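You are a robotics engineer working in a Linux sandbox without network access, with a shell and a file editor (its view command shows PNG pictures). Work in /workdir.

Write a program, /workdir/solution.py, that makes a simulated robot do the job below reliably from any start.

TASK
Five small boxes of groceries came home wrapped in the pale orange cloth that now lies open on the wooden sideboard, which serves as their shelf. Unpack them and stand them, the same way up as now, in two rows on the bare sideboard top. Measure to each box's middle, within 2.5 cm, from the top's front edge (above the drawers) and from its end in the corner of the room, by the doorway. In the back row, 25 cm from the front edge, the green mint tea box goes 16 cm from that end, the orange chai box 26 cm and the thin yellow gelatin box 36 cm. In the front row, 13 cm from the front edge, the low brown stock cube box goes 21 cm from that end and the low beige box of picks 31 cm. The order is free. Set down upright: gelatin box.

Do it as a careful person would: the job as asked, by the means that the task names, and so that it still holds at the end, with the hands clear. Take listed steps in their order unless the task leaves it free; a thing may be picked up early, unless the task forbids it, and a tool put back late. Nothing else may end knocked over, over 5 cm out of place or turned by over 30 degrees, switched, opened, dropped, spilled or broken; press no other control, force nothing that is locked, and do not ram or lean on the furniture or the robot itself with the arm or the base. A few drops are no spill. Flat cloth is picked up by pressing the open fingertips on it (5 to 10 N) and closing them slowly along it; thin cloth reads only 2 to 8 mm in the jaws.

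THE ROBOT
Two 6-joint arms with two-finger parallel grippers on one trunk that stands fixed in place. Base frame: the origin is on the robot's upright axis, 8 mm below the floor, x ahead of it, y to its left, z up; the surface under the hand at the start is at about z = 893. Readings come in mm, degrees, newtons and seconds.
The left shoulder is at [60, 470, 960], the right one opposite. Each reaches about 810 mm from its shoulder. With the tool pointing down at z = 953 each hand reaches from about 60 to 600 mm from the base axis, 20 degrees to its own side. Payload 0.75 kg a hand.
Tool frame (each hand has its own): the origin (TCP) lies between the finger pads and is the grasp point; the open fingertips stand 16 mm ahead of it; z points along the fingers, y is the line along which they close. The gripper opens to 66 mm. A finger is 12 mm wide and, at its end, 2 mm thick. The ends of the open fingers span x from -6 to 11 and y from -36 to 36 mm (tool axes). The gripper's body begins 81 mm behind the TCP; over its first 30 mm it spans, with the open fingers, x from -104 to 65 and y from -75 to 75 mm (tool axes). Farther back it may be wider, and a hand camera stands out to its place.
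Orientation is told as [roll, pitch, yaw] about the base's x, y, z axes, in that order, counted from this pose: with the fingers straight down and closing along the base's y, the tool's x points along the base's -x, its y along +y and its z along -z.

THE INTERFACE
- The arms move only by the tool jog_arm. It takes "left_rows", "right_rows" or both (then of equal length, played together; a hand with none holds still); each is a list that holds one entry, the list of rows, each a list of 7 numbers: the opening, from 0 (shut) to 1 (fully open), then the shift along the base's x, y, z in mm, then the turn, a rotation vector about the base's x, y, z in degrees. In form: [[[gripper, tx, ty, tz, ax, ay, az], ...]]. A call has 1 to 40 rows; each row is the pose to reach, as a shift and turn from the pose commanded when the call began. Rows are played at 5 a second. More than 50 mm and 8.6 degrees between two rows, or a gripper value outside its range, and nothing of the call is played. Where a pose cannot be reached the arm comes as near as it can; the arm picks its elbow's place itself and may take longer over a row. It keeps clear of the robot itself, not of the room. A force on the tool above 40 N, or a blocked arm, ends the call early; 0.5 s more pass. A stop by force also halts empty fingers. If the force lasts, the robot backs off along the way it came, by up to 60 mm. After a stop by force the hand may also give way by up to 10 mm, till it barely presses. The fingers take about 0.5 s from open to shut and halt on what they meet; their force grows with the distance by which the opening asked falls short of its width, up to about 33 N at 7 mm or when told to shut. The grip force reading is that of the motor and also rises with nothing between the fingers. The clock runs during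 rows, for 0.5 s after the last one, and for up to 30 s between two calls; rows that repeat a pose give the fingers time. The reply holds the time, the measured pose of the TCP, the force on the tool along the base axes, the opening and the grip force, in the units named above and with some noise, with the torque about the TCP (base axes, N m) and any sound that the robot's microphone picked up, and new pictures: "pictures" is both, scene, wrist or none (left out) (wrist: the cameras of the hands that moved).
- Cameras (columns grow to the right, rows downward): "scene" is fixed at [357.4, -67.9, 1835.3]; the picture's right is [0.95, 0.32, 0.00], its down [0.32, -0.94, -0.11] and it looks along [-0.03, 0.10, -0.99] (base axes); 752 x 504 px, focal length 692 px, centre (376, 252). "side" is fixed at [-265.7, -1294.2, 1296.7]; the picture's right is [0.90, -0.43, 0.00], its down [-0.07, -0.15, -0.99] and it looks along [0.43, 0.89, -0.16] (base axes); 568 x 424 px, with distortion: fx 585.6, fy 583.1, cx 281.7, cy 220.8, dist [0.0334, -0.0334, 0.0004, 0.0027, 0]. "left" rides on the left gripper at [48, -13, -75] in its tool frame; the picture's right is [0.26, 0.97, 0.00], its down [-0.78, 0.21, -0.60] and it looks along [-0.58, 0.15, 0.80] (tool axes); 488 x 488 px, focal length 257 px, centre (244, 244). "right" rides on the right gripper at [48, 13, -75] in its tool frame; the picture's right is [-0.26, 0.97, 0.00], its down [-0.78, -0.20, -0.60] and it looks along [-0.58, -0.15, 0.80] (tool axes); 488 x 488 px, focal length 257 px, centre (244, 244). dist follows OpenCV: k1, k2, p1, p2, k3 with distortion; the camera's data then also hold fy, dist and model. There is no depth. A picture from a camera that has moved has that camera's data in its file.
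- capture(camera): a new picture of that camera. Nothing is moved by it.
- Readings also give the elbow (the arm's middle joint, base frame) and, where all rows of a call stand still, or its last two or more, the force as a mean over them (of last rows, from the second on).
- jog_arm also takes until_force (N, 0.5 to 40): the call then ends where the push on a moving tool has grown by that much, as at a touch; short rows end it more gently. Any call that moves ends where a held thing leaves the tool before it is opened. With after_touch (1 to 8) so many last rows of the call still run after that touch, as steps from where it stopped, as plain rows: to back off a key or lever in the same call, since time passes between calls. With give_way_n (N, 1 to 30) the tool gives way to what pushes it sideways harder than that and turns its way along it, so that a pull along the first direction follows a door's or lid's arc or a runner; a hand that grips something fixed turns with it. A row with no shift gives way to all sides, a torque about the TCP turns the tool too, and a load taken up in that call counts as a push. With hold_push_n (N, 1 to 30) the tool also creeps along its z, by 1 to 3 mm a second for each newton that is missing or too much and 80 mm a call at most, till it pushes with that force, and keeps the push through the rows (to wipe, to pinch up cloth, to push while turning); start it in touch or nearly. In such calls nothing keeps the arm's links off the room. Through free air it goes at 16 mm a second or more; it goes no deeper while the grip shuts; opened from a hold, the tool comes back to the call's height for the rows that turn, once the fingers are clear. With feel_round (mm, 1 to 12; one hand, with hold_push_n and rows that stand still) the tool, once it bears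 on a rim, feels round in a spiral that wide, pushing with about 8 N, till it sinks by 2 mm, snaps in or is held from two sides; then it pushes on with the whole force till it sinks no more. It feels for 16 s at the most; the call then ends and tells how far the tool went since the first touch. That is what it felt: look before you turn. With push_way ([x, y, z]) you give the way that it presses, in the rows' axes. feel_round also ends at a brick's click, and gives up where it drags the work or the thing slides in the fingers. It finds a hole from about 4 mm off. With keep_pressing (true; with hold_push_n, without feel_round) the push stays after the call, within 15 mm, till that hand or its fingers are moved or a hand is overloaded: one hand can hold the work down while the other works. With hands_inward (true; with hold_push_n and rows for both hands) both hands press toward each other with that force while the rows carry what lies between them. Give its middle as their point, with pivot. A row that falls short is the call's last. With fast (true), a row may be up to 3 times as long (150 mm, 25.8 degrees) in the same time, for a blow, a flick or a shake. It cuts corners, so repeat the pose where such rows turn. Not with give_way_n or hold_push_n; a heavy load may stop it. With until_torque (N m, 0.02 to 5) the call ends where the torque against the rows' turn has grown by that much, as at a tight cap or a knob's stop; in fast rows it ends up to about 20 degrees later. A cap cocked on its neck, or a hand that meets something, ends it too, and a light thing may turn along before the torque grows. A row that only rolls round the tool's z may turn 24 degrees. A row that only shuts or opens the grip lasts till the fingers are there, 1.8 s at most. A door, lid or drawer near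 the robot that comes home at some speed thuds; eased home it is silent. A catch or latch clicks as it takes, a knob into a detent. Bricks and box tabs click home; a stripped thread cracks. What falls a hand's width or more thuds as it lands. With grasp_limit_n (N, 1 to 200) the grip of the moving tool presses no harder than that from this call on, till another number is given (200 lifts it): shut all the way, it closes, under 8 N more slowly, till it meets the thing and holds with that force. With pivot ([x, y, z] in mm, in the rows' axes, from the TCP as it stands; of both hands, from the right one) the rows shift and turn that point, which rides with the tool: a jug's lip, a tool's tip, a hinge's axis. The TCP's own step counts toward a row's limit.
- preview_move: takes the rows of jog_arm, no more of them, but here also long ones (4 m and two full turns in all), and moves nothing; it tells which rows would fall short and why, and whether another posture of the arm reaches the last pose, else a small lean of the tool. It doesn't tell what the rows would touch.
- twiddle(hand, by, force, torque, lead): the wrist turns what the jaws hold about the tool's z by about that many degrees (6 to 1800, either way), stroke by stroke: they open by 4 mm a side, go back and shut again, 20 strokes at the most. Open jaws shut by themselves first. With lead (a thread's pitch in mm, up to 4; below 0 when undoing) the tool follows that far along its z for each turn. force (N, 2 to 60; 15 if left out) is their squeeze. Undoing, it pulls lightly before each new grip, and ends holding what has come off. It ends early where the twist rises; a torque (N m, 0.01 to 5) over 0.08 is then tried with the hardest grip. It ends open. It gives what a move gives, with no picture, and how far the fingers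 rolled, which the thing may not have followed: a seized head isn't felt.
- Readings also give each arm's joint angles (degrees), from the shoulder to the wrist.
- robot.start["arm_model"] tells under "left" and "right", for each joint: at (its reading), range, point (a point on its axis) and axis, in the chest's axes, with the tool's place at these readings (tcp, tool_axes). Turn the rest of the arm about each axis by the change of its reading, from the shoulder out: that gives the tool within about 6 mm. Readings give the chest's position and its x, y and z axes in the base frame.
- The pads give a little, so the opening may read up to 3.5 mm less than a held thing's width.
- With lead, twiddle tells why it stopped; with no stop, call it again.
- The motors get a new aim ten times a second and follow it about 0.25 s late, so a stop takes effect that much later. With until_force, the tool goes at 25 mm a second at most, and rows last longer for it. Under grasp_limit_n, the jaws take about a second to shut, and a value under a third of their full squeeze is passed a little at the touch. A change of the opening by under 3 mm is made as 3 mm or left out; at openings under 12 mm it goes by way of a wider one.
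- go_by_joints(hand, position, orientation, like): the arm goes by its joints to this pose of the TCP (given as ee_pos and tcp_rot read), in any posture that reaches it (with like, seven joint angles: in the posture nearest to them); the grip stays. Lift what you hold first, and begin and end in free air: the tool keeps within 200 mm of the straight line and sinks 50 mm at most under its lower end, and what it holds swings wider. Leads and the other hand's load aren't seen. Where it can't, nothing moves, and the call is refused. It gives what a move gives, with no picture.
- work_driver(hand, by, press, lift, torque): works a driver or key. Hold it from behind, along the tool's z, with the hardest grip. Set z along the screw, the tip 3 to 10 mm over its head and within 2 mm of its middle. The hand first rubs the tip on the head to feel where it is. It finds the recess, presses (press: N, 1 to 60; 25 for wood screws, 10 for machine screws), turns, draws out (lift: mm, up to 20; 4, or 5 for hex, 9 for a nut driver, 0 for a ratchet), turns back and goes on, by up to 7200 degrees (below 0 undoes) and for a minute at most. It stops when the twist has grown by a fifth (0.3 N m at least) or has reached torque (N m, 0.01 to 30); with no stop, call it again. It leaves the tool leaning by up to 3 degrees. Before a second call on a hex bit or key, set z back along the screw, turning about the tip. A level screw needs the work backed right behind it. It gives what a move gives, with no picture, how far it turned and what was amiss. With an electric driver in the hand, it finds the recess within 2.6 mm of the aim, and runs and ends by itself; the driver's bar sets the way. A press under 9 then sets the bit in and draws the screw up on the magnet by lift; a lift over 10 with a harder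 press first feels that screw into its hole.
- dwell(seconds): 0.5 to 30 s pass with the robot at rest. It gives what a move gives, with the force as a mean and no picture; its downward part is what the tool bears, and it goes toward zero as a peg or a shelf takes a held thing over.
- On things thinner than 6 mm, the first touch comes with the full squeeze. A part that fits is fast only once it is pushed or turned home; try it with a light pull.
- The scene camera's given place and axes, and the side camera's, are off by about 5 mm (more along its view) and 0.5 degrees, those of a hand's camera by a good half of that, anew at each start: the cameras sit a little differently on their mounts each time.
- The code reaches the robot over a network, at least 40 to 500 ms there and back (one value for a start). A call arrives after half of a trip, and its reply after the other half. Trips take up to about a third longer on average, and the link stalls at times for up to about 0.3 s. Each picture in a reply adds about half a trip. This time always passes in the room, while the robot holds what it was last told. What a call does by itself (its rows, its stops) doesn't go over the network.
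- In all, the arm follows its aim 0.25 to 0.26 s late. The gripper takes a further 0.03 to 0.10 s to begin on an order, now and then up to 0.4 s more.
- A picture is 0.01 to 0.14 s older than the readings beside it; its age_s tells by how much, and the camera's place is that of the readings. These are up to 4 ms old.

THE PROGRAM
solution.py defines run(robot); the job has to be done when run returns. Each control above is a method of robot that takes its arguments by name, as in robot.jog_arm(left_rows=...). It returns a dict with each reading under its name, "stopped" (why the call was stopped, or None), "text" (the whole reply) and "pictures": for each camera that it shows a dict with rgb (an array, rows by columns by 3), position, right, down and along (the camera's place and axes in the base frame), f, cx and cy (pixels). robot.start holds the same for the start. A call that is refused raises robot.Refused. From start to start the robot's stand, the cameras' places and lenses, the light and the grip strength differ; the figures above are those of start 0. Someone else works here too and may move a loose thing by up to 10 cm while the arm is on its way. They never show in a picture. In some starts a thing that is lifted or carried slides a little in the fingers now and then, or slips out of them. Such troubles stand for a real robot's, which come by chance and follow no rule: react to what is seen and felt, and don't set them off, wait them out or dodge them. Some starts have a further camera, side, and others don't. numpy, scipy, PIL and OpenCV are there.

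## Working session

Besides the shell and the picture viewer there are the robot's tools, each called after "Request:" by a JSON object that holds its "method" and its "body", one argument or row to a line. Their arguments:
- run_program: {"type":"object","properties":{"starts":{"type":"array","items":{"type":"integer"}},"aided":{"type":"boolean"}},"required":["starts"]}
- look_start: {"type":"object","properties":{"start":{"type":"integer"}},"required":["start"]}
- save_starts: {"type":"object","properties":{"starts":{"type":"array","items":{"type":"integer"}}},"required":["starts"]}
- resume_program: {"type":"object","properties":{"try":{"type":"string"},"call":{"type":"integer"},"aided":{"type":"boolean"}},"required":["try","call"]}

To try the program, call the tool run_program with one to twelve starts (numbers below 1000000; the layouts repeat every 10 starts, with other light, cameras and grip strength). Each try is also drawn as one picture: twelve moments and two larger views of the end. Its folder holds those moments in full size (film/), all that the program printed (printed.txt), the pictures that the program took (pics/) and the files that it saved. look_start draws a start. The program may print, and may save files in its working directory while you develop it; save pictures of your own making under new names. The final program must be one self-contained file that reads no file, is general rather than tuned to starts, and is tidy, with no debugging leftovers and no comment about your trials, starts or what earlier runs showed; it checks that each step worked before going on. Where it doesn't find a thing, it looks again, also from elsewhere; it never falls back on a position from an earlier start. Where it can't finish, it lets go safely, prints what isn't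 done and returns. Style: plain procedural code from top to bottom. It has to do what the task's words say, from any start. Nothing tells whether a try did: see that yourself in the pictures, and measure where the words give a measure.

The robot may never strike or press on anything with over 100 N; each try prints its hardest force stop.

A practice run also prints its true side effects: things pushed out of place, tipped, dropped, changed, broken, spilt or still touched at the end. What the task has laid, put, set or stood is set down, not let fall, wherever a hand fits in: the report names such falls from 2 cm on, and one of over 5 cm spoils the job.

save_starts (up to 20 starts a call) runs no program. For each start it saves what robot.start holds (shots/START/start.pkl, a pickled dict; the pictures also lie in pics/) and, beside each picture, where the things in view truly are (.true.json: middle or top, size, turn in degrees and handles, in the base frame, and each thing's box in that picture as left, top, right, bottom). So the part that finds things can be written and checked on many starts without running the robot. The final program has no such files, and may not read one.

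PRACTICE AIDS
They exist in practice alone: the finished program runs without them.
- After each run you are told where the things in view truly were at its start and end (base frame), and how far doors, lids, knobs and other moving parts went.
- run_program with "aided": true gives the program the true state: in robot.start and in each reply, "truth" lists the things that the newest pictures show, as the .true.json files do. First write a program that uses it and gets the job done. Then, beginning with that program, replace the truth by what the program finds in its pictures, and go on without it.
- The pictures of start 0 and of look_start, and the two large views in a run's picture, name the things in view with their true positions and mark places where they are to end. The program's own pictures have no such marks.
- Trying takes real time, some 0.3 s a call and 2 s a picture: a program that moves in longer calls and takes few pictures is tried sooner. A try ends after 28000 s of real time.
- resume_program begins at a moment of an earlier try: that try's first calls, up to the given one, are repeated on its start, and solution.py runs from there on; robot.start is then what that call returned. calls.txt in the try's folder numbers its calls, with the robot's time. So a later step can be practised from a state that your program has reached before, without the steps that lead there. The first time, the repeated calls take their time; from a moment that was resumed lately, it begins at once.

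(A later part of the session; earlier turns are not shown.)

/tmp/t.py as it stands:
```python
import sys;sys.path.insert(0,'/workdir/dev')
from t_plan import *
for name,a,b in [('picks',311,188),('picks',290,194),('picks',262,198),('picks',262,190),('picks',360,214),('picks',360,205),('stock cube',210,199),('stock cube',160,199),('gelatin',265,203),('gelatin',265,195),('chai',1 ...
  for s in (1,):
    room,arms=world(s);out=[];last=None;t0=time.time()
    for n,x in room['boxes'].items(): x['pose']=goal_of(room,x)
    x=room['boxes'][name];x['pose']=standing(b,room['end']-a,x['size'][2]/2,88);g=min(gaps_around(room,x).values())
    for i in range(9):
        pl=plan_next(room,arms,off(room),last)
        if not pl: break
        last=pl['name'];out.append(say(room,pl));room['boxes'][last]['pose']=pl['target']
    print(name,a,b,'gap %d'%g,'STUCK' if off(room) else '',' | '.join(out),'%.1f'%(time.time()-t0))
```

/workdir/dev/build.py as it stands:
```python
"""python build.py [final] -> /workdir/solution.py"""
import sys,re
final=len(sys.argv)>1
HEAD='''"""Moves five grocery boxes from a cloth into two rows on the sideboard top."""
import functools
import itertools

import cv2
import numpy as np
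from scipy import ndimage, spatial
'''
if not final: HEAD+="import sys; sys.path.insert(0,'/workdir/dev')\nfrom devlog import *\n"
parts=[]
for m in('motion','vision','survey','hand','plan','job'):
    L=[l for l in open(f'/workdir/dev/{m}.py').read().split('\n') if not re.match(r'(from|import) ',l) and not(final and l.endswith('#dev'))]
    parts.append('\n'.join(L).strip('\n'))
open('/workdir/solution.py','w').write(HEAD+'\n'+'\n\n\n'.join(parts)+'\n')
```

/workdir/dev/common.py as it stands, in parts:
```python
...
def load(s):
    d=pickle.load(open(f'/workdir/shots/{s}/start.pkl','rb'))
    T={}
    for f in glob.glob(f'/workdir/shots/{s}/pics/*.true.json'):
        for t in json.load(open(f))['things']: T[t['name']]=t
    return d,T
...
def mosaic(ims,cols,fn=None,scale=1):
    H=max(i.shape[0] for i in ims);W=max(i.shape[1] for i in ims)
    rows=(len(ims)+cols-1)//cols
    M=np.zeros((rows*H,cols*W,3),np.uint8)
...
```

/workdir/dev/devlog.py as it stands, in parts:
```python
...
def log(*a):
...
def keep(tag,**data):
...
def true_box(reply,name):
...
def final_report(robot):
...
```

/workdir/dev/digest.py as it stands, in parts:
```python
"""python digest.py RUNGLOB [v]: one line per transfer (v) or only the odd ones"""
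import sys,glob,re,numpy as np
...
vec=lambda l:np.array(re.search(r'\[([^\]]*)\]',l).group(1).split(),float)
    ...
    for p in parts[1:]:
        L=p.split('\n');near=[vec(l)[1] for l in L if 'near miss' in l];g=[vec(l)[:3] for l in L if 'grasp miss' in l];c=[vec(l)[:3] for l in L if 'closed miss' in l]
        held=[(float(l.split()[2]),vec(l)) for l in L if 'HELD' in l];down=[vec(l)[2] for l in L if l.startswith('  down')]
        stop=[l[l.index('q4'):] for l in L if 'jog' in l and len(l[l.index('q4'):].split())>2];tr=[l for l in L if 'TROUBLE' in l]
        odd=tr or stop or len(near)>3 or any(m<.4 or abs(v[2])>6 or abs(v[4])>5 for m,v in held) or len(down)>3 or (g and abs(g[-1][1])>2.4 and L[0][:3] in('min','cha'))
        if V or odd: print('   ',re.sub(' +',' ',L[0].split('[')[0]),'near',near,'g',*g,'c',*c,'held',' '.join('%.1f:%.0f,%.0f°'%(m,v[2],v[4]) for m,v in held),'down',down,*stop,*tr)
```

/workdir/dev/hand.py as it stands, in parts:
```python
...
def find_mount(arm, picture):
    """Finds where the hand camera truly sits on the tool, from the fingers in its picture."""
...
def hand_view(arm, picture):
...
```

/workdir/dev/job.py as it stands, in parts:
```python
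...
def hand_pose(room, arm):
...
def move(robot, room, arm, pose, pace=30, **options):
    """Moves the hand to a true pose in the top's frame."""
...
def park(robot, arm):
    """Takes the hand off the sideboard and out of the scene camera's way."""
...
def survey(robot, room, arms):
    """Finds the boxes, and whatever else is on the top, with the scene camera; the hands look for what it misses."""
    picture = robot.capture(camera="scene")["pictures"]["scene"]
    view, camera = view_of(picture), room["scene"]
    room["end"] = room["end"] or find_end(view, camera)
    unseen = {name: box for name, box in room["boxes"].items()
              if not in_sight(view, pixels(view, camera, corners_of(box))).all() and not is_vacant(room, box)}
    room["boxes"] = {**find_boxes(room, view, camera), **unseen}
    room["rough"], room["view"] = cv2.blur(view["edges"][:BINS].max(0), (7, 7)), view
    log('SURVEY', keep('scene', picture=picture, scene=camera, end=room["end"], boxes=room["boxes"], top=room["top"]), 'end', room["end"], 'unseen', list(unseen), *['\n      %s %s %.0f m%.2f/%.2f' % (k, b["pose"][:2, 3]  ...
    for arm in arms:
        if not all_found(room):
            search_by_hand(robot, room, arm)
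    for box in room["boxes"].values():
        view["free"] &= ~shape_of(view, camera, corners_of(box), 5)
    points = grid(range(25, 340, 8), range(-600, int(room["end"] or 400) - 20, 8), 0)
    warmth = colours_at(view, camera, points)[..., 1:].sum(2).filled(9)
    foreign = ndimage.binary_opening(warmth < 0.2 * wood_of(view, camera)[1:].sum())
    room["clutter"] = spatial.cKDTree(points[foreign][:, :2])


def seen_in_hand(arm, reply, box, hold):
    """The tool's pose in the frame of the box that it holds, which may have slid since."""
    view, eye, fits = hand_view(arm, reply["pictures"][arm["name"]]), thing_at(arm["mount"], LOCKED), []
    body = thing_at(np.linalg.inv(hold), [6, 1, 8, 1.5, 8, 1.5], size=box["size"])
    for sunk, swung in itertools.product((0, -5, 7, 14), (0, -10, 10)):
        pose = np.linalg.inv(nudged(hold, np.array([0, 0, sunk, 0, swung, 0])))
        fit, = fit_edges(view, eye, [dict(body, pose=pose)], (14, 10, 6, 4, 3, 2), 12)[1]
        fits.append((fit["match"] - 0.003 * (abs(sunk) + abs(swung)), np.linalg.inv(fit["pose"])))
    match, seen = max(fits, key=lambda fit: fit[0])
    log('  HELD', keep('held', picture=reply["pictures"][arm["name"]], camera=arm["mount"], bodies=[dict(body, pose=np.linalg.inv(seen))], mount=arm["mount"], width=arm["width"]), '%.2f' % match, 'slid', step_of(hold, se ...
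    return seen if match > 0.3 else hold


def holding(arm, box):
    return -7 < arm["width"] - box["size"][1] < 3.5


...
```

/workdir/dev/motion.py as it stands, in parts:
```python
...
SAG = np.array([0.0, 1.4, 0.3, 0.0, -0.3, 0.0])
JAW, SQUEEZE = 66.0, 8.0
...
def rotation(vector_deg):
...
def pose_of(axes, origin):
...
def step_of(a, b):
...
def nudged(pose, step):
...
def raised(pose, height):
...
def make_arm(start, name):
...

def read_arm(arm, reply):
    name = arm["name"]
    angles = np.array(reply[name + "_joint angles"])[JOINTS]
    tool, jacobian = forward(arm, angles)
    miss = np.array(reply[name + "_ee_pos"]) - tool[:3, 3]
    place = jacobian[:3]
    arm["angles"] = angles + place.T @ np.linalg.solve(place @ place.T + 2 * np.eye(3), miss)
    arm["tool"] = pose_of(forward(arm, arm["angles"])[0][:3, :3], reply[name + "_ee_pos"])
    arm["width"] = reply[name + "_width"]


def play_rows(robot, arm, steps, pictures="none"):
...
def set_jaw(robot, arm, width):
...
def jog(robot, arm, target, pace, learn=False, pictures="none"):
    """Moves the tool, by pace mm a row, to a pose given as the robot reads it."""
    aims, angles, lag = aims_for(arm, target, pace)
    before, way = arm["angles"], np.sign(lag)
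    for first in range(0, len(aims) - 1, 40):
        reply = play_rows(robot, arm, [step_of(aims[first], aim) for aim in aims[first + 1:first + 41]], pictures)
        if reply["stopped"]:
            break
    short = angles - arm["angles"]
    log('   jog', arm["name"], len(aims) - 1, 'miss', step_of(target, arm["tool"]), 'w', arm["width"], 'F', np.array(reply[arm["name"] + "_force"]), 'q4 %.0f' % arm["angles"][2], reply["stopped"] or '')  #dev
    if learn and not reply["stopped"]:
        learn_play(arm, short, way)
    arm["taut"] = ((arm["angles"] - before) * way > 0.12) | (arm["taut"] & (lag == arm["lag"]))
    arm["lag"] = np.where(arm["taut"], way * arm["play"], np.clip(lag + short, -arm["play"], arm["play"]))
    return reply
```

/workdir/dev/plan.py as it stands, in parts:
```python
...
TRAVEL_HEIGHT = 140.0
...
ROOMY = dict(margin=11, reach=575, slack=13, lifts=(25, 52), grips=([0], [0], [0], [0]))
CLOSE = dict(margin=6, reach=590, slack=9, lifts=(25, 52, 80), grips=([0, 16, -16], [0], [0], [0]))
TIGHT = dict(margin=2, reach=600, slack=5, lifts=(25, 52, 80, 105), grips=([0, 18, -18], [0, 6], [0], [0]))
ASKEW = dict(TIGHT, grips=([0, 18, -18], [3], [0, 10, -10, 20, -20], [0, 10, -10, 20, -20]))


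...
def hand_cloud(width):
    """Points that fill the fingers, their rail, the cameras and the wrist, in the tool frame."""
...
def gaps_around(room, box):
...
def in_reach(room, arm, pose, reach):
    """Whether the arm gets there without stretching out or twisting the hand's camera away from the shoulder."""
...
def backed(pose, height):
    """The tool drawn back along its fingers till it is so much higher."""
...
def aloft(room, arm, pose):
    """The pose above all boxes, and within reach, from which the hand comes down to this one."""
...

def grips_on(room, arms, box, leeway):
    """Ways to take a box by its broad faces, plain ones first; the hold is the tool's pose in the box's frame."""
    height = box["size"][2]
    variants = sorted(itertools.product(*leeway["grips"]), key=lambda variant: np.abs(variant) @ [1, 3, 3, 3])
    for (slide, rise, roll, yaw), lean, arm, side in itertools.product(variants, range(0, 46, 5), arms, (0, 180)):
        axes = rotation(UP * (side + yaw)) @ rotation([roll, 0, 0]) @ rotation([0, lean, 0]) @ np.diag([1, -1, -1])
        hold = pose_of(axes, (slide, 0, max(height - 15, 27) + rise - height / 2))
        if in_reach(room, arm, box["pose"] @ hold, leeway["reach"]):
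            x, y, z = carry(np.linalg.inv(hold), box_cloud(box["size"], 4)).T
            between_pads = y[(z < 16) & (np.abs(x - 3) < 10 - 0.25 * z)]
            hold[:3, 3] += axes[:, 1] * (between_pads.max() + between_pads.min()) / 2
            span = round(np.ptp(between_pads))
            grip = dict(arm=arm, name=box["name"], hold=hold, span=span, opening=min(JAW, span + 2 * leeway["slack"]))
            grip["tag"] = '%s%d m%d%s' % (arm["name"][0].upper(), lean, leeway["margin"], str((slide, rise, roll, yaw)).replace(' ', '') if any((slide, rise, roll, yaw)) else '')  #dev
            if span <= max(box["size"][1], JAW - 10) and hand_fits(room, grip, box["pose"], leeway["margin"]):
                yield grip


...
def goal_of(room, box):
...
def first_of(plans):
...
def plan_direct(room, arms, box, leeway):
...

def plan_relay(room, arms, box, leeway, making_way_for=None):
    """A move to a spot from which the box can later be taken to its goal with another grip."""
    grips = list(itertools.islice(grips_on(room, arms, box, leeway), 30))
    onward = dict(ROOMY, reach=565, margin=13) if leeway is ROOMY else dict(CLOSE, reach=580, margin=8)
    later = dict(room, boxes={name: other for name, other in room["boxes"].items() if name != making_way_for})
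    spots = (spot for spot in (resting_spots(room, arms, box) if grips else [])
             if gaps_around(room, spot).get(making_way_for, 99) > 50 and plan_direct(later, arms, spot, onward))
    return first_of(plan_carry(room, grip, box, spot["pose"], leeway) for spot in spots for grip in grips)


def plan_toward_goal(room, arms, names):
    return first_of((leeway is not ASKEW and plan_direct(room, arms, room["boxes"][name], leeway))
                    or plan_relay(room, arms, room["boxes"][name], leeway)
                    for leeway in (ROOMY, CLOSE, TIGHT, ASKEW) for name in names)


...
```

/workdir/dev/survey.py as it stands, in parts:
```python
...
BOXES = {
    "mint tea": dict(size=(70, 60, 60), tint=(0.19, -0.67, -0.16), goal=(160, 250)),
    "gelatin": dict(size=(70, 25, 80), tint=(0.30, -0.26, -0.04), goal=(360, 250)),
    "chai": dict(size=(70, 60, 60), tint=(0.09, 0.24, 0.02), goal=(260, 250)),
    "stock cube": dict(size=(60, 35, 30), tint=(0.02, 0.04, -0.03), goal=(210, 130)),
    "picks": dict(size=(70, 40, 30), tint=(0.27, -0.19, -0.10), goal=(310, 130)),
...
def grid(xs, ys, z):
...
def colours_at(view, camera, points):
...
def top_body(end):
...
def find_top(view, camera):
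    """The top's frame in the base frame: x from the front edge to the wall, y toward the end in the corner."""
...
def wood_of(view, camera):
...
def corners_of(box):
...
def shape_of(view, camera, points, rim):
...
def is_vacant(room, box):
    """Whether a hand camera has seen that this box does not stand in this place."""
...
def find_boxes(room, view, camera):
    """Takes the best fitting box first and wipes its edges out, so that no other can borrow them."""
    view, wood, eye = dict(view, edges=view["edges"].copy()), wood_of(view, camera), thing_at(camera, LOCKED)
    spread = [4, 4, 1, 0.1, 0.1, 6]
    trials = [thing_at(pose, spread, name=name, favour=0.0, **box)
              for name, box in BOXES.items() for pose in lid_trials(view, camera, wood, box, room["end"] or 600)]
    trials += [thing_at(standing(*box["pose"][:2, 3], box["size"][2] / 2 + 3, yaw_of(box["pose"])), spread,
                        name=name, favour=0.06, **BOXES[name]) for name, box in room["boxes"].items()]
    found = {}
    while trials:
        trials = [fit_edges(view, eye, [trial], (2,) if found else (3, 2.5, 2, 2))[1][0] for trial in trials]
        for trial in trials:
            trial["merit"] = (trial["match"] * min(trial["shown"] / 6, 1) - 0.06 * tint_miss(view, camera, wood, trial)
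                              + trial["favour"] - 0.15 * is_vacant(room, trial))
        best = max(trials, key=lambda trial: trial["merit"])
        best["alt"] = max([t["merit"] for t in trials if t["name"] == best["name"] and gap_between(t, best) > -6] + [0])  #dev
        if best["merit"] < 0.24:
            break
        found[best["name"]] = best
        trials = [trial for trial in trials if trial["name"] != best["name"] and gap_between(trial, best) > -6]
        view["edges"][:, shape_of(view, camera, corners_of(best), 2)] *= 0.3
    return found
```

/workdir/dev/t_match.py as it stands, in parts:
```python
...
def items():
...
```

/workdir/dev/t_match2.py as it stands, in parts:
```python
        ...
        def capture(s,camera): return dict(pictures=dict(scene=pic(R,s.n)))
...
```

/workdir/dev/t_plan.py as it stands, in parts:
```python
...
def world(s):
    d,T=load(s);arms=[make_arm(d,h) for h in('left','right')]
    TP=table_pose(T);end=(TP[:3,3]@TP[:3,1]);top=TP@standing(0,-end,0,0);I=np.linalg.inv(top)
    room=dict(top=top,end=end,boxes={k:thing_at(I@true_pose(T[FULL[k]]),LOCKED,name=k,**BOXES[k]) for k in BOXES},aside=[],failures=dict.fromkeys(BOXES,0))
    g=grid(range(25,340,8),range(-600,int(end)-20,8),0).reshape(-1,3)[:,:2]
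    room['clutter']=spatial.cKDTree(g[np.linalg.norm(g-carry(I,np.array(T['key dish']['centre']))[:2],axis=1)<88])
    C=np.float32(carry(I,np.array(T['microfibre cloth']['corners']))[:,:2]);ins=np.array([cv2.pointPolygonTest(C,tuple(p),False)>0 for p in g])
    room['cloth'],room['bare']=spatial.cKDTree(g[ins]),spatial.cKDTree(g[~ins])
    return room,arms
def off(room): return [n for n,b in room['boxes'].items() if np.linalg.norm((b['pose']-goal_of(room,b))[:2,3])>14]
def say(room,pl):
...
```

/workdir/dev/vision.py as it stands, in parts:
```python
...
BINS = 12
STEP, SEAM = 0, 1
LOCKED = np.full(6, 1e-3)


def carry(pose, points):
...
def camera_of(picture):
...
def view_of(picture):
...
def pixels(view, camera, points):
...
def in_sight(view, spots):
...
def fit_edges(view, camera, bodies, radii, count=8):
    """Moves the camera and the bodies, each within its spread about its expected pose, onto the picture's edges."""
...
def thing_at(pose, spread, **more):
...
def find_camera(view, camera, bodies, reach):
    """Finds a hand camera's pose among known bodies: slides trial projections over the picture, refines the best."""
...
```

```bash
cd /workdir/dev; python - <<'E'
import re
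def sub(s,a,b):
    assert s.count(a)==1,(s.count(a),a)
    return s.replace(a,b)
def fn(s,name,new):
    m=re.search(r'^def %s\(.*?(?=^def |^@|\Z)'%name,s,re.S|re.M);return s[:m.start()]+new.strip('\n')+('\n\n\n' if new else '')+s[m.end():]
s=open('plan.py').read()
s=sub(s,'ASKEW = dict(TIGHT, grips=([0, 18, -18], [3], [0, 10, -10, 20, -20], [0, 10, -10, 20, -20]))\n','ASKEW = dict(TIGHT, grips=([0, 14, -14], [3], [0, 10, -10, 20, -20], [0, 10, -10, 20, -20]))\nLEEWAYS = (ROOMY, CLOSE, TIGHT)\n')
s=sub(s,'''        if in_reach(room, arm, box["pose"] @ hold, leeway["reach"]):''','''        if in_reach(room, arm, box["pose"] @ hold, leeway["reach"]) and not keeps_failing(room, box, hold):''')
s=sub(s,'def grips_on(','''def keeps_failing(room, box, hold):
    return sum((np.abs(step_of(pose, box["pose"] @ hold)) < 7).all() for pose in room["failed"][box["name"]]) >= 2


def grips_on(''')
s=sub(s,'''    later = dict(room, boxes={name: other for name, other in room["boxes"].items() if name != making_way_for})\n''','''    later = without(room, [making_way_for])\n''')
s=sub(s,'def plan_relay(','''def without(room, names):
    return dict(room, boxes={name: box for name, box in room["boxes"].items() if name not in names})


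def plan_relay(''')
s=s[:s.index('def plan_toward_goal')]+'''def plan_toward_goal(room, arms, boxes):
    return first_of(planner(room, arms, box, leeway)
                    for leeway in LEEWAYS for box in boxes for planner in (plan_direct, plan_relay))


def plan_making_way(room, arms, box):
    """A move that sets aside a neighbour that hems in the box or its goal."""
    others = list(gaps_around(room, box))
    groups = [group for count in (1, 2) for group in itertools.permutations(others, count)]
    plan = first_of(plan_relay(room, arms, room["boxes"][group[0]], leeway, box["name"])
                    for group in groups if plan_toward_goal(without(room, group), arms, [box]) for leeway in LEEWAYS)
    if plan:
        room["aside"].append(plan["name"])
    return plan


def plan_next(room, arms, boxes, last):
    """The next move for these boxes. The one moved last is finished first; those set aside wait for the rest."""
    due = sorted((box for box in boxes if box["name"] not in room["aside"]),
                 key=lambda box: len(room["failed"][box["name"]]) // 2)
    plan = (first_of(plan_direct(room, arms, box, leeway) for box in due if box["name"] == last for leeway in LEEWAYS[:2])
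            or plan_toward_goal(room, arms, due)
            or first_of(plan_making_way(room, arms, box) for box in due)
            or first_of(plan_relay(room, arms, box, ASKEW) for box in due))
    if plan or not room["aside"]:
        return plan
    room["aside"].clear()
    return plan_next(room, arms, boxes, None)
'''
open('plan.py','w').write(s)

s=open('motion.py').read()
s=sub(s,'''    read_arm(arm, reply)
    return reply
''','''    read_arm(arm, reply)
    if reply["stopped"]:
        arm["lag"], arm["taut"] = SAG.copy(), np.zeros(6, bool)
        log('STOP', reply["text"][:300])  #dev
    return reply
''')
s=sub(s,'''        if reply["stopped"]:
            break
    short''','''        if reply["stopped"]:
            return reply
    short''')
s=sub(s,'if learn and not reply["stopped"]:','if learn:')
open('motion.py','w').write(s)

s=open('survey.py').read()
s=sub(s,'favour=0.06','favour=0.1')
open('survey.py','w').write(s)

s=open('job.py').read()
s=fn(s,'locate','''
def refit(view, camera, bodies, name):
    """Fits again from beside a fit, in case it has caught on the wrong edges or the named box stands tilted."""
    fits = [(camera["score"], camera, bodies)]
    for x, y in ((5, 0), (-5, 0), (0, 5), (0, -5)):
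        moved = dict(camera, pose=nudged(camera["pose"], np.array([x, y, 0, 0, 0, 0])))
        fit = fit_edges(view, moved, [dict(body, pose=body["expected"]) for body in bodies], FINE, 12)
        fits.append((fit[0]["score"] - 0.1, *fit))
    _, camera, bodies = max(fits, key=lambda fit: fit[0])
    for tilt in ((9, 0, 0), (-9, 0, 0), (0, 6, 0), (0, -6, 0)):
        tilted = [dict(body, **thing_at(body["pose"] @ pose_of(rotation(tilt), 0), body["spread"]))
                  if body["name"] == name else body for body in bodies]
        fit = fit_edges(view, camera, tilted, FINE, 12)
        fits.append((fit[0]["score"] - 0.4, *fit))
    log('   refit', np.argmax([f[0] for f in fits]), np.array([f[0] for f in fits]))  #dev
    return max(fits, key=lambda fit: fit[0])[1:]


def locate(room, arm, reply, name=None, close=False):
    """Finds from its picture where the hand truly is. False if the boxes don't stand where they were seen before."""
    picture = reply["pictures"][arm["name"]]
    if not arm["mount_seen"]:
        find_mount(arm, picture)
    view, guess = hand_view(arm, picture), hand_pose(room, arm) @ arm["mount"]
    bodies = [thing_at(box["pose"], [2.5, 2.5, 2.5, 2, 2, 2.5] if other == name else [1.5, 1.5, 2, 0.7, 0.7, 1.5],
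                       name=other, **BOXES[other]) for other, box in room["boxes"].items()]
    bodies.append(dict(top_body(room["end"]), name="top", spread=np.array([3, 3, 1, 0.1, 0.1, 0.3])))
    if close:
        camera = thing_at(guess, [3, 3, 3, 1, 1, 1])
    else:
        camera = find_camera(view, thing_at(guess, [10, 10, 10, 3, 3, 3]), bodies, 50)[0]
    camera, bodies = refit(view, *fit_edges(view, camera, bodies, FINE, 12), name)
    error = step_of(np.linalg.inv(room["top"]) @ arm["tool"], camera["pose"] @ np.linalg.inv(arm["mount"]))
    log('  LOOK', keep('look', picture=picture, camera=camera["pose"], guess=guess, bodies=bodies, before=room["boxes"], mount=arm["mount"], width=arm["width"], close=close, name=name, end=room["end"]), 'err', error, ' '.join('%s %.2f/%.0f' % (b["name"][:3], b["match"], b["shown"]) for b in bodies), 'score %.1f' % camera["score"])  #dev
    boxes = {box["name"]: box for box in bodies[:-1]}
    gone = [room["boxes"][other] for other, box in boxes.items()
            if box["match"] < (0.3 if other == name else 0.2) and box["shown"] > 6
            and not is_vacant(room, room["boxes"][other])]
    room["vacant"] += gone
    if gone or camera["score"] < 0.5 or (np.abs(error) > [40, 40, 40, 10, 10, 10]).any():
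        return False
    if name:
        needed = max(0.3, (0.7 if len(room["failed"][name]) < 2 else 0.5) * room["boxes"][name]["match"])
        if boxes[name]["match"] < needed or boxes[name]["shown"] < 2.5:
            return False
    arm["error"], room["boxes"] = error, boxes
    return True
''')
s=sub(s,'''    room["rough"], room["view"] = cv2.blur(view["edges"][:BINS].max(0), (7, 7)), view\n''','')
s=sub(s,s[s.index('''    for box in room["boxes"].values():
        view["free"] &= ~shape_of'''):s.index('def seen_in_hand')],'''    map_ground(room, view, camera)


''')
s=fn(s,'seen_in_hand','''
def seen_in_hand(arm, reply, box, hold):
    """The tool's pose in the frame of the box that it holds, which may have settled between the pads, or slid."""
    view, eye = hand_view(arm, reply["pictures"][arm["name"]]), thing_at(arm["mount"], LOCKED)
    settle = np.r_[0, -hold[1, 3], 0, np.degrees(np.cross(hold[:3, 1], [0, np.sign(hold[1, 1]), 0]))]
    slides = [np.array([0, 0, sunk, 0, swung, 0]) for sunk in (0, 7, -5, 14, 21, 28) for swung in (0, -10, 10)]
    best, seen = 0.3, hold
    for step in [0 * settle, 0.5 * settle] + [settle + slide for slide in slides]:
        body = thing_at(np.linalg.inv(nudged(hold, step)), [6, 1, 6, 2, 6, 2], size=box["size"])
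        body, = fit_edges(view, eye, [body], FINE, 12)[1]
        merit = body["match"] - 0.003 * np.abs(step).sum()
        if merit > best:
            best, seen = merit, np.linalg.inv(body["pose"])
    log('  HELD', keep('held', picture=reply["pictures"][arm["name"]], camera=arm["mount"], bodies=[dict(body, pose=np.linalg.inv(seen))], mount=arm["mount"], width=arm["width"]), '%.2f' % best, 'slid', step_of(hold, seen))  #dev
    return seen
''')
s=s[:s.index('def holding')]+'''def holding(plan):
    return BOXES[plan["name"]]["size"][1] - 7 < plan["arm"]["width"] < plan["span"] + 3.5


def reach_round(robot, room, plan):
    """Brings the open fingers down on both sides of a box, correcting by the hand camera. True once they are there."""
    arm, name, hold = plan["arm"], plan["name"], plan["hold"]
    slack = (plan["opening"] - plan["span"]) / 2
    near = backed(hold, BOXES[name]["size"][2] / 2 + 8 - carry(hold, hand_cloud(plan["opening"]))[:, 2].min())
    arm["grip"] = plan["opening"] / JAW
    reply = move(robot, room, arm, aloft(room, arm, room["boxes"][name]["pose"] @ hold), pictures="wrist")
    log('  ', true_box(reply, name))  #dev
    if not locate(room, arm, reply, name):
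        return False
    for _ in range(5):
        reply = move(robot, room, arm, room["boxes"][name]["pose"] @ near, 14, learn=True, pictures="wrist")
        if not locate(room, arm, reply, name, close=True):
            return False
        miss = step_of(near, np.linalg.inv(room["boxes"][name]["pose"]) @ hand_pose(room, arm))
        log('  near miss', miss, true_box(reply, name))  #dev
        if abs(miss[1]) < 0.4 * slack:
            break
    reply = move(robot, room, arm, room["boxes"][name]["pose"] @ hold, 8, pictures="wrist")
    if not locate(room, arm, reply, name, close=True):
        return False
    miss = step_of(hold, np.linalg.inv(room["boxes"][name]["pose"]) @ hand_pose(room, arm))
    log('  grasp miss', miss, true_box(reply, name))  #dev
    return (np.abs(miss) < [10, slack + 1, 9, 8, 10, 10]).all()


def set_down(robot, room, plan, hold, target):
    """Lowers the box in small steps till it sinks no further, then eases the push off again."""
    arm, box = plan["arm"], room["boxes"][plan["name"]]
    pose, level = target @ hold, np.inf
    for depth in range(1, 27, 5):
        reply = move(robot, room, arm, raised(pose, -depth), 6, pictures="wrist")
        if not holding(plan):
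            log('  lost in set down', true_box(reply, box["name"]))  #dev
            return
        hold = seen_in_hand(arm, reply, box, hold)
        box["pose"] = hand_pose(room, arm) @ np.linalg.inv(hold)
        log('  down', depth, step_of(target, box["pose"]), true_box(reply, box["name"]))  #dev
        if reply["stopped"]:
            return
        if level - box["pose"][2, 3] < 2.5:
            break
        level = box["pose"][2, 3]
    held_back = hand_pose(room, arm)[2, 3] - pose[2, 3] + depth
    play_rows(robot, arm, [(0, 0, np.clip(held_back - 1, 0, 30), 0, 0, 0)])


def transfer(robot, room, plan):
    """Takes a box and sets it down at the plan's target. Returns what went wrong, if anything did."""
    if not reach_round(robot, room, plan):
        return "it was not where the fingers went for it"
    arm, box = plan["arm"], room["boxes"][plan["name"]]
    set_jaw(robot, arm, 0)
    if not holding(plan):
        return "the jaws did not close on it"
    origin, hold = box["pose"], np.linalg.inv(box["pose"]) @ hand_pose(room, arm)
    log('  closed miss', step_of(plan["hold"], hold))  #dev
    for leg, pose in enumerate(plan["path"]):
        for pace in (14, 8, 5):
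            reply = move(robot, room, arm, pose @ hold, pace, pictures="wrist")
            log('  ', true_box(reply, plan["name"]))  #dev
            if not holding(plan):
                return "it slipped out of the fingers"
            hold = seen_in_hand(arm, reply, box, hold)
            if not reply["stopped"]:
                break
        else:
            for back in plan["path"][:leg][::-1]:
                move(robot, room, arm, back @ hold, 10)
            set_down(robot, room, plan, hold, origin)
            return "the arm was stopped on the way"
    set_down(robot, room, plan, hold, plan["target"])
    return None


def let_go(robot, room, plan):
    """Opens the fingers, draws them up clear of the box and looks at how it stands."""
    arm, name = plan["arm"], plan["name"]
    set_jaw(robot, arm, plan["opening"])
    here = hand_pose(room, arm)
    if here[2, 3] < TRAVEL_HEIGHT - 40:
        move(robot, room, arm, backed(here, 40), 10)
    reply = move(robot, room, arm, aloft(room, arm, here), pictures="wrist")
    log('  left', true_box(reply, name))  #dev
    if not locate(room, arm, reply, name, close=True):
        log('  NOT SEEN after letting go')  #dev
        del room["boxes"][name]


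def misplaced(room, tolerance):
    boxes = [room["boxes"][name] for name in BOXES if name in room["boxes"]]
    return [box for box in boxes if np.linalg.norm((box["pose"] - goal_of(room, box))[:2, 3]) > tolerance]


def find_room(robot):
    for _ in range(3):
        picture = robot.capture(camera="scene")["pictures"]["scene"]
        top = find_top(view_of(picture), camera_of(picture))
        if top is not None:
            return dict(top=top, scene=np.linalg.inv(top) @ camera_of(picture), end=None, boxes={}, vacant=[],
                        aside=[], failed={name: [] for name in BOXES})
    return None


def run(robot):
    arms = [make_arm(robot.start, name) for name in ("left", "right")]
    for arm in arms:
        find_mount(arm, robot.start["pictures"][arm["name"]])
        park(robot, arm)
    room = find_room(robot)
    if room:
        survey(robot, room, arms)
    if not room or room["end"] is None:
        print("not done: the edges of the sideboard top were not found, so no box was moved")
        return
    last = None
    for _ in range(28):
        plan = plan_next(room, arms, misplaced(room, 14), last)
        plan = hook(globals(), robot, room, arms, plan)  #dev
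        if not plan:
            break
        last, gripping = plan["name"], room["boxes"][plan["name"]]["pose"] @ plan["hold"]
        log('PLAN', plan["name"], plan["arm"]["name"], plan["tag"], *[p[:3, 3] - [0, room["end"], 0] for p in plan["path"]])  #dev
        trouble = transfer(robot, room, plan)
        if trouble:
            print(f"{plan['name']} box: {trouble}; looking again")
            log('TROUBLE', trouble)  #dev
            room["failed"][plan["name"]].append(gripping)
            last = None
        let_go(robot, room, plan)
        park(robot, plan["arm"])
        survey(robot, room, arms)
    log('FINAL', final_report(robot))  #dev
    for name in BOXES.keys() - room["boxes"].keys():
        print(f"not done: the {name} box was not found standing on the top")
    for box in misplaced(room, 22):
        print(f"not done: the {box['name']} box could not be brought to its place")
'''
open('job.py','w').write(s)

s=open('vision.py').read()
s=sub(s,'LOCKED = np.full(6, 1e-3)\n','LOCKED = np.full(6, 1e-3)\nFINE = (13, 9, 6, 4, 3, 2)\n')
open('vision.py','w').write(s)
open('survey.py','a').write('''

def map_ground(room, view, camera):
    """Sorts what is seen of the top into bare wood, cloth and clutter; what is out of sight counts as clutter."""
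    points = grid(range(25, 340, 8), range(-600, int(room["end"] or 400) - 20, 8), 0)
    wood, outside = wood_of(view, camera), ~in_sight(view, pixels(view, camera, points))
    for box in room["boxes"].values():
        view["free"] &= ~shape_of(view, camera, corners_of(box), 5)
    tint = colours_at(view, camera, points) - wood
    pink = ndimage.median_filter((0.5 * tint[..., 1] - tint[..., 2]).filled(0.07), 3)
    foreign = tint[..., 1:].sum(2).filled(0) < -0.8 * wood[1:].sum()
    for kind, where in (("bare", pink < 0.06), ("cloth", pink > 0.08), ("clutter", foreign)):
        room[kind] = spatial.cKDTree(points[ndimage.binary_opening(where)][:, :2])
''')
s=open('survey.py').read()
s=sub(s,'''; what is out of sight counts as clutter."""''','."""')
s=sub(s,'''    wood, outside = wood_of(view, camera), ~in_sight(view, pixels(view, camera, points))\n''','''    wood = wood_of(view, camera)\n''')
open('survey.py','w').write(s)
open('devlog.py','a').write('''def hook(G,robot,room,arms,plan):
    if os.path.exists('/workdir/dev/force.py'):
        import force
        return force.hook(G,robot,room,arms,plan)
    return plan
''')
s=open('t_plan.py').read()
s=s.replace("failures=dict.fromkeys(BOXES,0)","failed={k:[] for k in BOXES}").replace("def off(room): return [n for","def off(room): return [b for")
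open('t_plan.py','w').write(s)
E
export OMP_NUM_THREADS=1; python /tmp/t.py; cat > /tmp/v.py <<'E'
import sys;sys.path.insert(0,'/workdir/dev')
from common import *
from hand import *
ims=[]
for i,r in enumerate(sorted(glob.glob('/workdir/runs/01[02]_*'))+sorted(glob.glob('/workdir/runs/009_start2[037]'))):
    fs=sorted(glob.glob(r+'/keep/*scene*'));d=pickle.load(open(fs[i%5],'rb'));v=view_of(d['picture']);map_ground(d,v,d['scene'])
    pts=grid(range(0,366,3),np.arange(-600,560,3),2);im=cv2.remap(d['picture']['rgb'],pixels(v,d['scene'],pts).astype(np.float32),None,1)
    for k,c in(('bare',(0,160,0)),('cloth',(0,0,255)),('clutter',(255,0,0))):
        for x,y in d[k].data: im[int(x/3):int(x/3)+2,int((y+600)/3):int((y+600)/3)+2]=c
    ims.append(im)
mosaic(ims,3,'/workdir/v/a.png',1.2)
E
python /tmp/v.py
```

```text
picks 311 188 gap 10  ASIDE gel L30^25>(517,120) | pic L0 m6(-16,0,0,0)^25 | gel L30^25 0.3
picks 290 194 gap 4  ASIDE cha L5 m6(16,0,0,0)^52>(497,120) | pic L5^25 | cha L15^52 0.4
picks 262 198 gap 0  ASIDE cha L20 m2(0,6,0,0)^52>(517,140) | pic L0^52>(117,80) | pic L0^25 | cha L25^52 1.0
picks 262 190 gap 8  ASIDE cha L20 m2^52>(517,140) | pic L0^52>(117,80) | pic L0^25 | cha L25^52 1.0
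picks 360 214 gap 2  ASIDE gel L35^52>(517,120) | pic L5^25 | gel L30^25 0.2
picks 360 205 gap 11  ASIDE gel L35^52>(517,120) | pic L0^25 | gel L30^25 0.2
stock cube 210 199 gap 2  ASIDE min L15^52>(497,120) | sto L0 m6(16,0,0,0)^25 | min L15^52 0.3
stock cube 160 199 gap 2  ASIDE min L20 m2(0,6,0,0)^52>(517,140) | sto L0^25 | min L25^25>(497,120) | min L15^52 0.4
gelatin 265 203 gap 3 STUCK ASIDE min L15^52>(497,120) | ASIDE min L10^25>(397,80) | ASIDE min L10^25>(497,120) | ASIDE min L10^25>(397,80) | ASIDE min L10^25>(497,120) | ASIDE min L10^25>(397,80) | ASIDE min L10^25>(497,120) | ASIDE min L10^25>(397,80) | ASIDE min L10^25>(497,120) 4.3
gelatin 265 195 gap 11  gel L15 m2(0,6,0,0)^25 0.0
chai 160 185 gap 3 STUCK ASIDE gel L30^25>(517,120) | ASIDE gel L20^25>(497,100) | ASIDE gel L20^25>(517,120) | ASIDE gel L20^25>(497,100) | ASIDE gel L20^25>(517,120) | ASIDE gel L20^25>(497,100) | ASIDE gel L20^25>(517,120) | ASIDE gel L20^25>(497,100) | ASIDE gel L20^25>(517,120) 6.6
chai 160 178 gap 0 STUCK ASIDE gel L30^25>(517,120) | ASIDE gel L20^25>(497,100) | ASIDE gel L20^25>(517,120) | ASIDE gel L20^25>(497,100) | ASIDE gel L20^25>(517,120) | ASIDE gel L20^25>(497,100) | ASIDE gel L20^25>(517,120) | ASIDE gel L20^25>(497,100) | ASIDE gel L20^25>(517,120) 6.5
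chai 360 200 gap 6 STUCK ASIDE min L15^52>(497,120) | ASIDE min L10^25>(397,80) | ASIDE min L10^25>(497,120) | ASIDE min L10^25>(397,80) | ASIDE min L10^25>(497,120) | ASIDE min L10^25>(397,80) | ASIDE min L10^25>(497,120) | ASIDE min L10^25>(397,80) | ASIDE min L10^25>(497,120) 4.3
chai 360 190 gap 10  ASIDE gel L30 m2^80>(517,120) | cha L5 m6^25 | gel L30^25 0.3
picks 260 305 gap 3 STUCK  1.0
gelatin 460 335 gap 129 STUCK  0.6
stock cube 600 330 gap 174  sto R25 m2(0,3,20,-10)^25>(517,120) | sto L20^52 0.7
```

View /workdir/v/a.png

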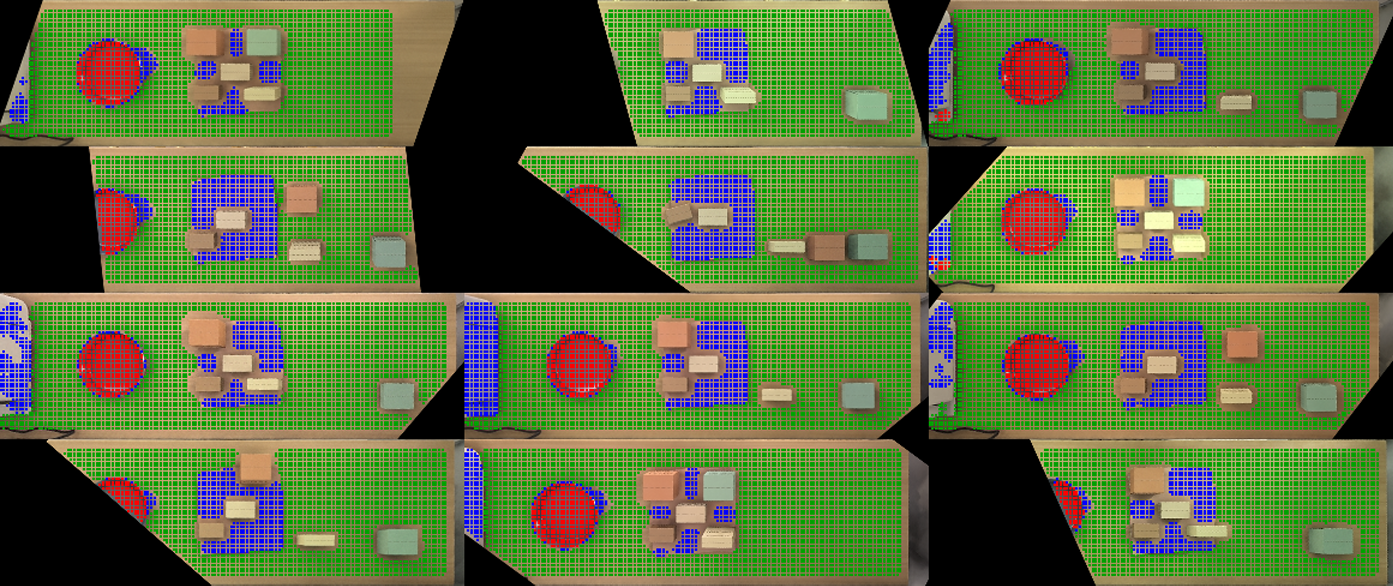

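```bash
cd /workdir/dev; cat > ed.py <<'E'
import re
def sub(s,a,b):
    assert s.count(a)==1,(s.count(a),a)
    return s.replace(a,b)
def fn(s,name,new):
    m=re.search(r'^def %s\(.*?(?=^def |^@|\Z)'%name,s,re.S|re.M);return (s[:m.start()]+new.strip('\n')+('\n\n\n' if new else '')+s[m.end():]).rstrip('\n')+'\n'
E
python - <<'E'
from ed import *
s=open('plan.py').read()
s=s[:s.index('def plan_making_way')]+'''def plan_askew(room, arms, boxes):
    """Fetches a box from near the wall, or from the end of the arms' reach, with the fingers not square to it."""
    return first_of(plan_relay(room, arms, box, ASKEW) for box in boxes)


def plan_making_way(room, arms, box, planner):
    """A move that sets aside a neighbour that keeps the planner from moving the box."""
    others = [name for name in gaps_around(room, box) if name not in room["aside"]]
    for group in itertools.chain(itertools.combinations(others, 1), itertools.combinations(others, 2)):
        if planner(without(room, group), arms, [box]):
            plans = [first_of(plan_relay(room, arms, room["boxes"][name], leeway, box["name"]) for leeway in LEEWAYS)
                     for name in group]
            if all(plans):
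                room["aside"].append(group[0])
                return plans[0]
    return None


def plan_next(room, arms, boxes, last):
    """The next move for these boxes. The one moved last is finished first; those set aside wait for the rest."""
    due = sorted((box for box in boxes if box["name"] not in room["aside"]),
                 key=lambda box: len(room["failed"][box["name"]]) // 2)
    plan = first_of(plan_direct(room, arms, box, leeway) for box in due if box["name"] == last for leeway in (ROOMY, CLOSE))
    for planner in (plan_toward_goal, plan_askew):
        plan = plan or planner(room, arms, due) or first_of(plan_making_way(room, arms, box, planner) for box in due)
    if plan or not room["aside"]:
        return plan
    room["aside"].clear()
    return plan_next(room, arms, boxes, None)
'''
open('plan.py','w').write(s)
s=open('digest.py').read()
s=s.replace("near=[vec(l)[1] for","near=[float(vec(l)[1]) for").replace("down=[vec(l)[2] for","down=[float(vec(l)[2]) for").replace("if 'TROUBLE' in l]","if 'TROUBLE' in l or 'NOT SEEN' in l or l[:4]=='STOP' or 'SEARCH' in l]").replace("odd=tr or","odd=' m2' in L[0] or tr or")
open('digest.py','w').write(s)
E
cat > force.py <<'E'
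done=set()
def hook(G,robot,room,arms,plan):
    if not plan or plan['name'] in done or plan['name'] in('mint tea','chai'): return plan
    done.add(plan['name']);k=int(abs(robot.start['left_ee_pos'][1])*10)%1
    n=int(open('/workdir/dev/force_n.txt').read());open('/workdir/dev/force_n.txt','w').write(str(n+1))
    r,y=[(20,0),(0,20),(10,10),(20,10)][(n//3)%4]
    for rr,yy in((r,y),(min(r,10),min(y,10))):
        p=G['plan_relay'](room,arms,room['boxes'][plan['name']],dict(G['ASKEW'],margin=4,reach=570,grips=([0],[3],sorted({rr,-rr}),sorted({yy,-yy}))))
        if p: return p
    return plan
E
echo 0 > force_n.txt; python build.py; export OMP_NUM_THREADS=1; python /tmp/t.py | tail -9
```

```text
gelatin 265 203 gap 3 STUCK  3.7
gelatin 265 195 gap 11  gel L15 m2(0,6,0,0)^25 0.0
chai 160 185 gap 3 STUCK  4.7
chai 160 178 gap 0 STUCK  4.7
chai 360 200 gap 6 STUCK  3.0
chai 360 190 gap 10  ASIDE gel L30 m2^80>(517,120) | cha L5 m6^25 | gel L30^25 0.3
picks 260 305 gap 3  ASIDE cha L20 m2(0,6,0,0)^52>(517,140) | pic L0 m2(0,3,-10,0)^52>(397,80) | pic L0^25 | cha L25^52 1.9
gelatin 460 335 gap 129 STUCK  1.5
stock cube 600 330 gap 174  sto R25 m2(0,3,20,-10)^25>(517,120) | sto L20^52 0.5
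```

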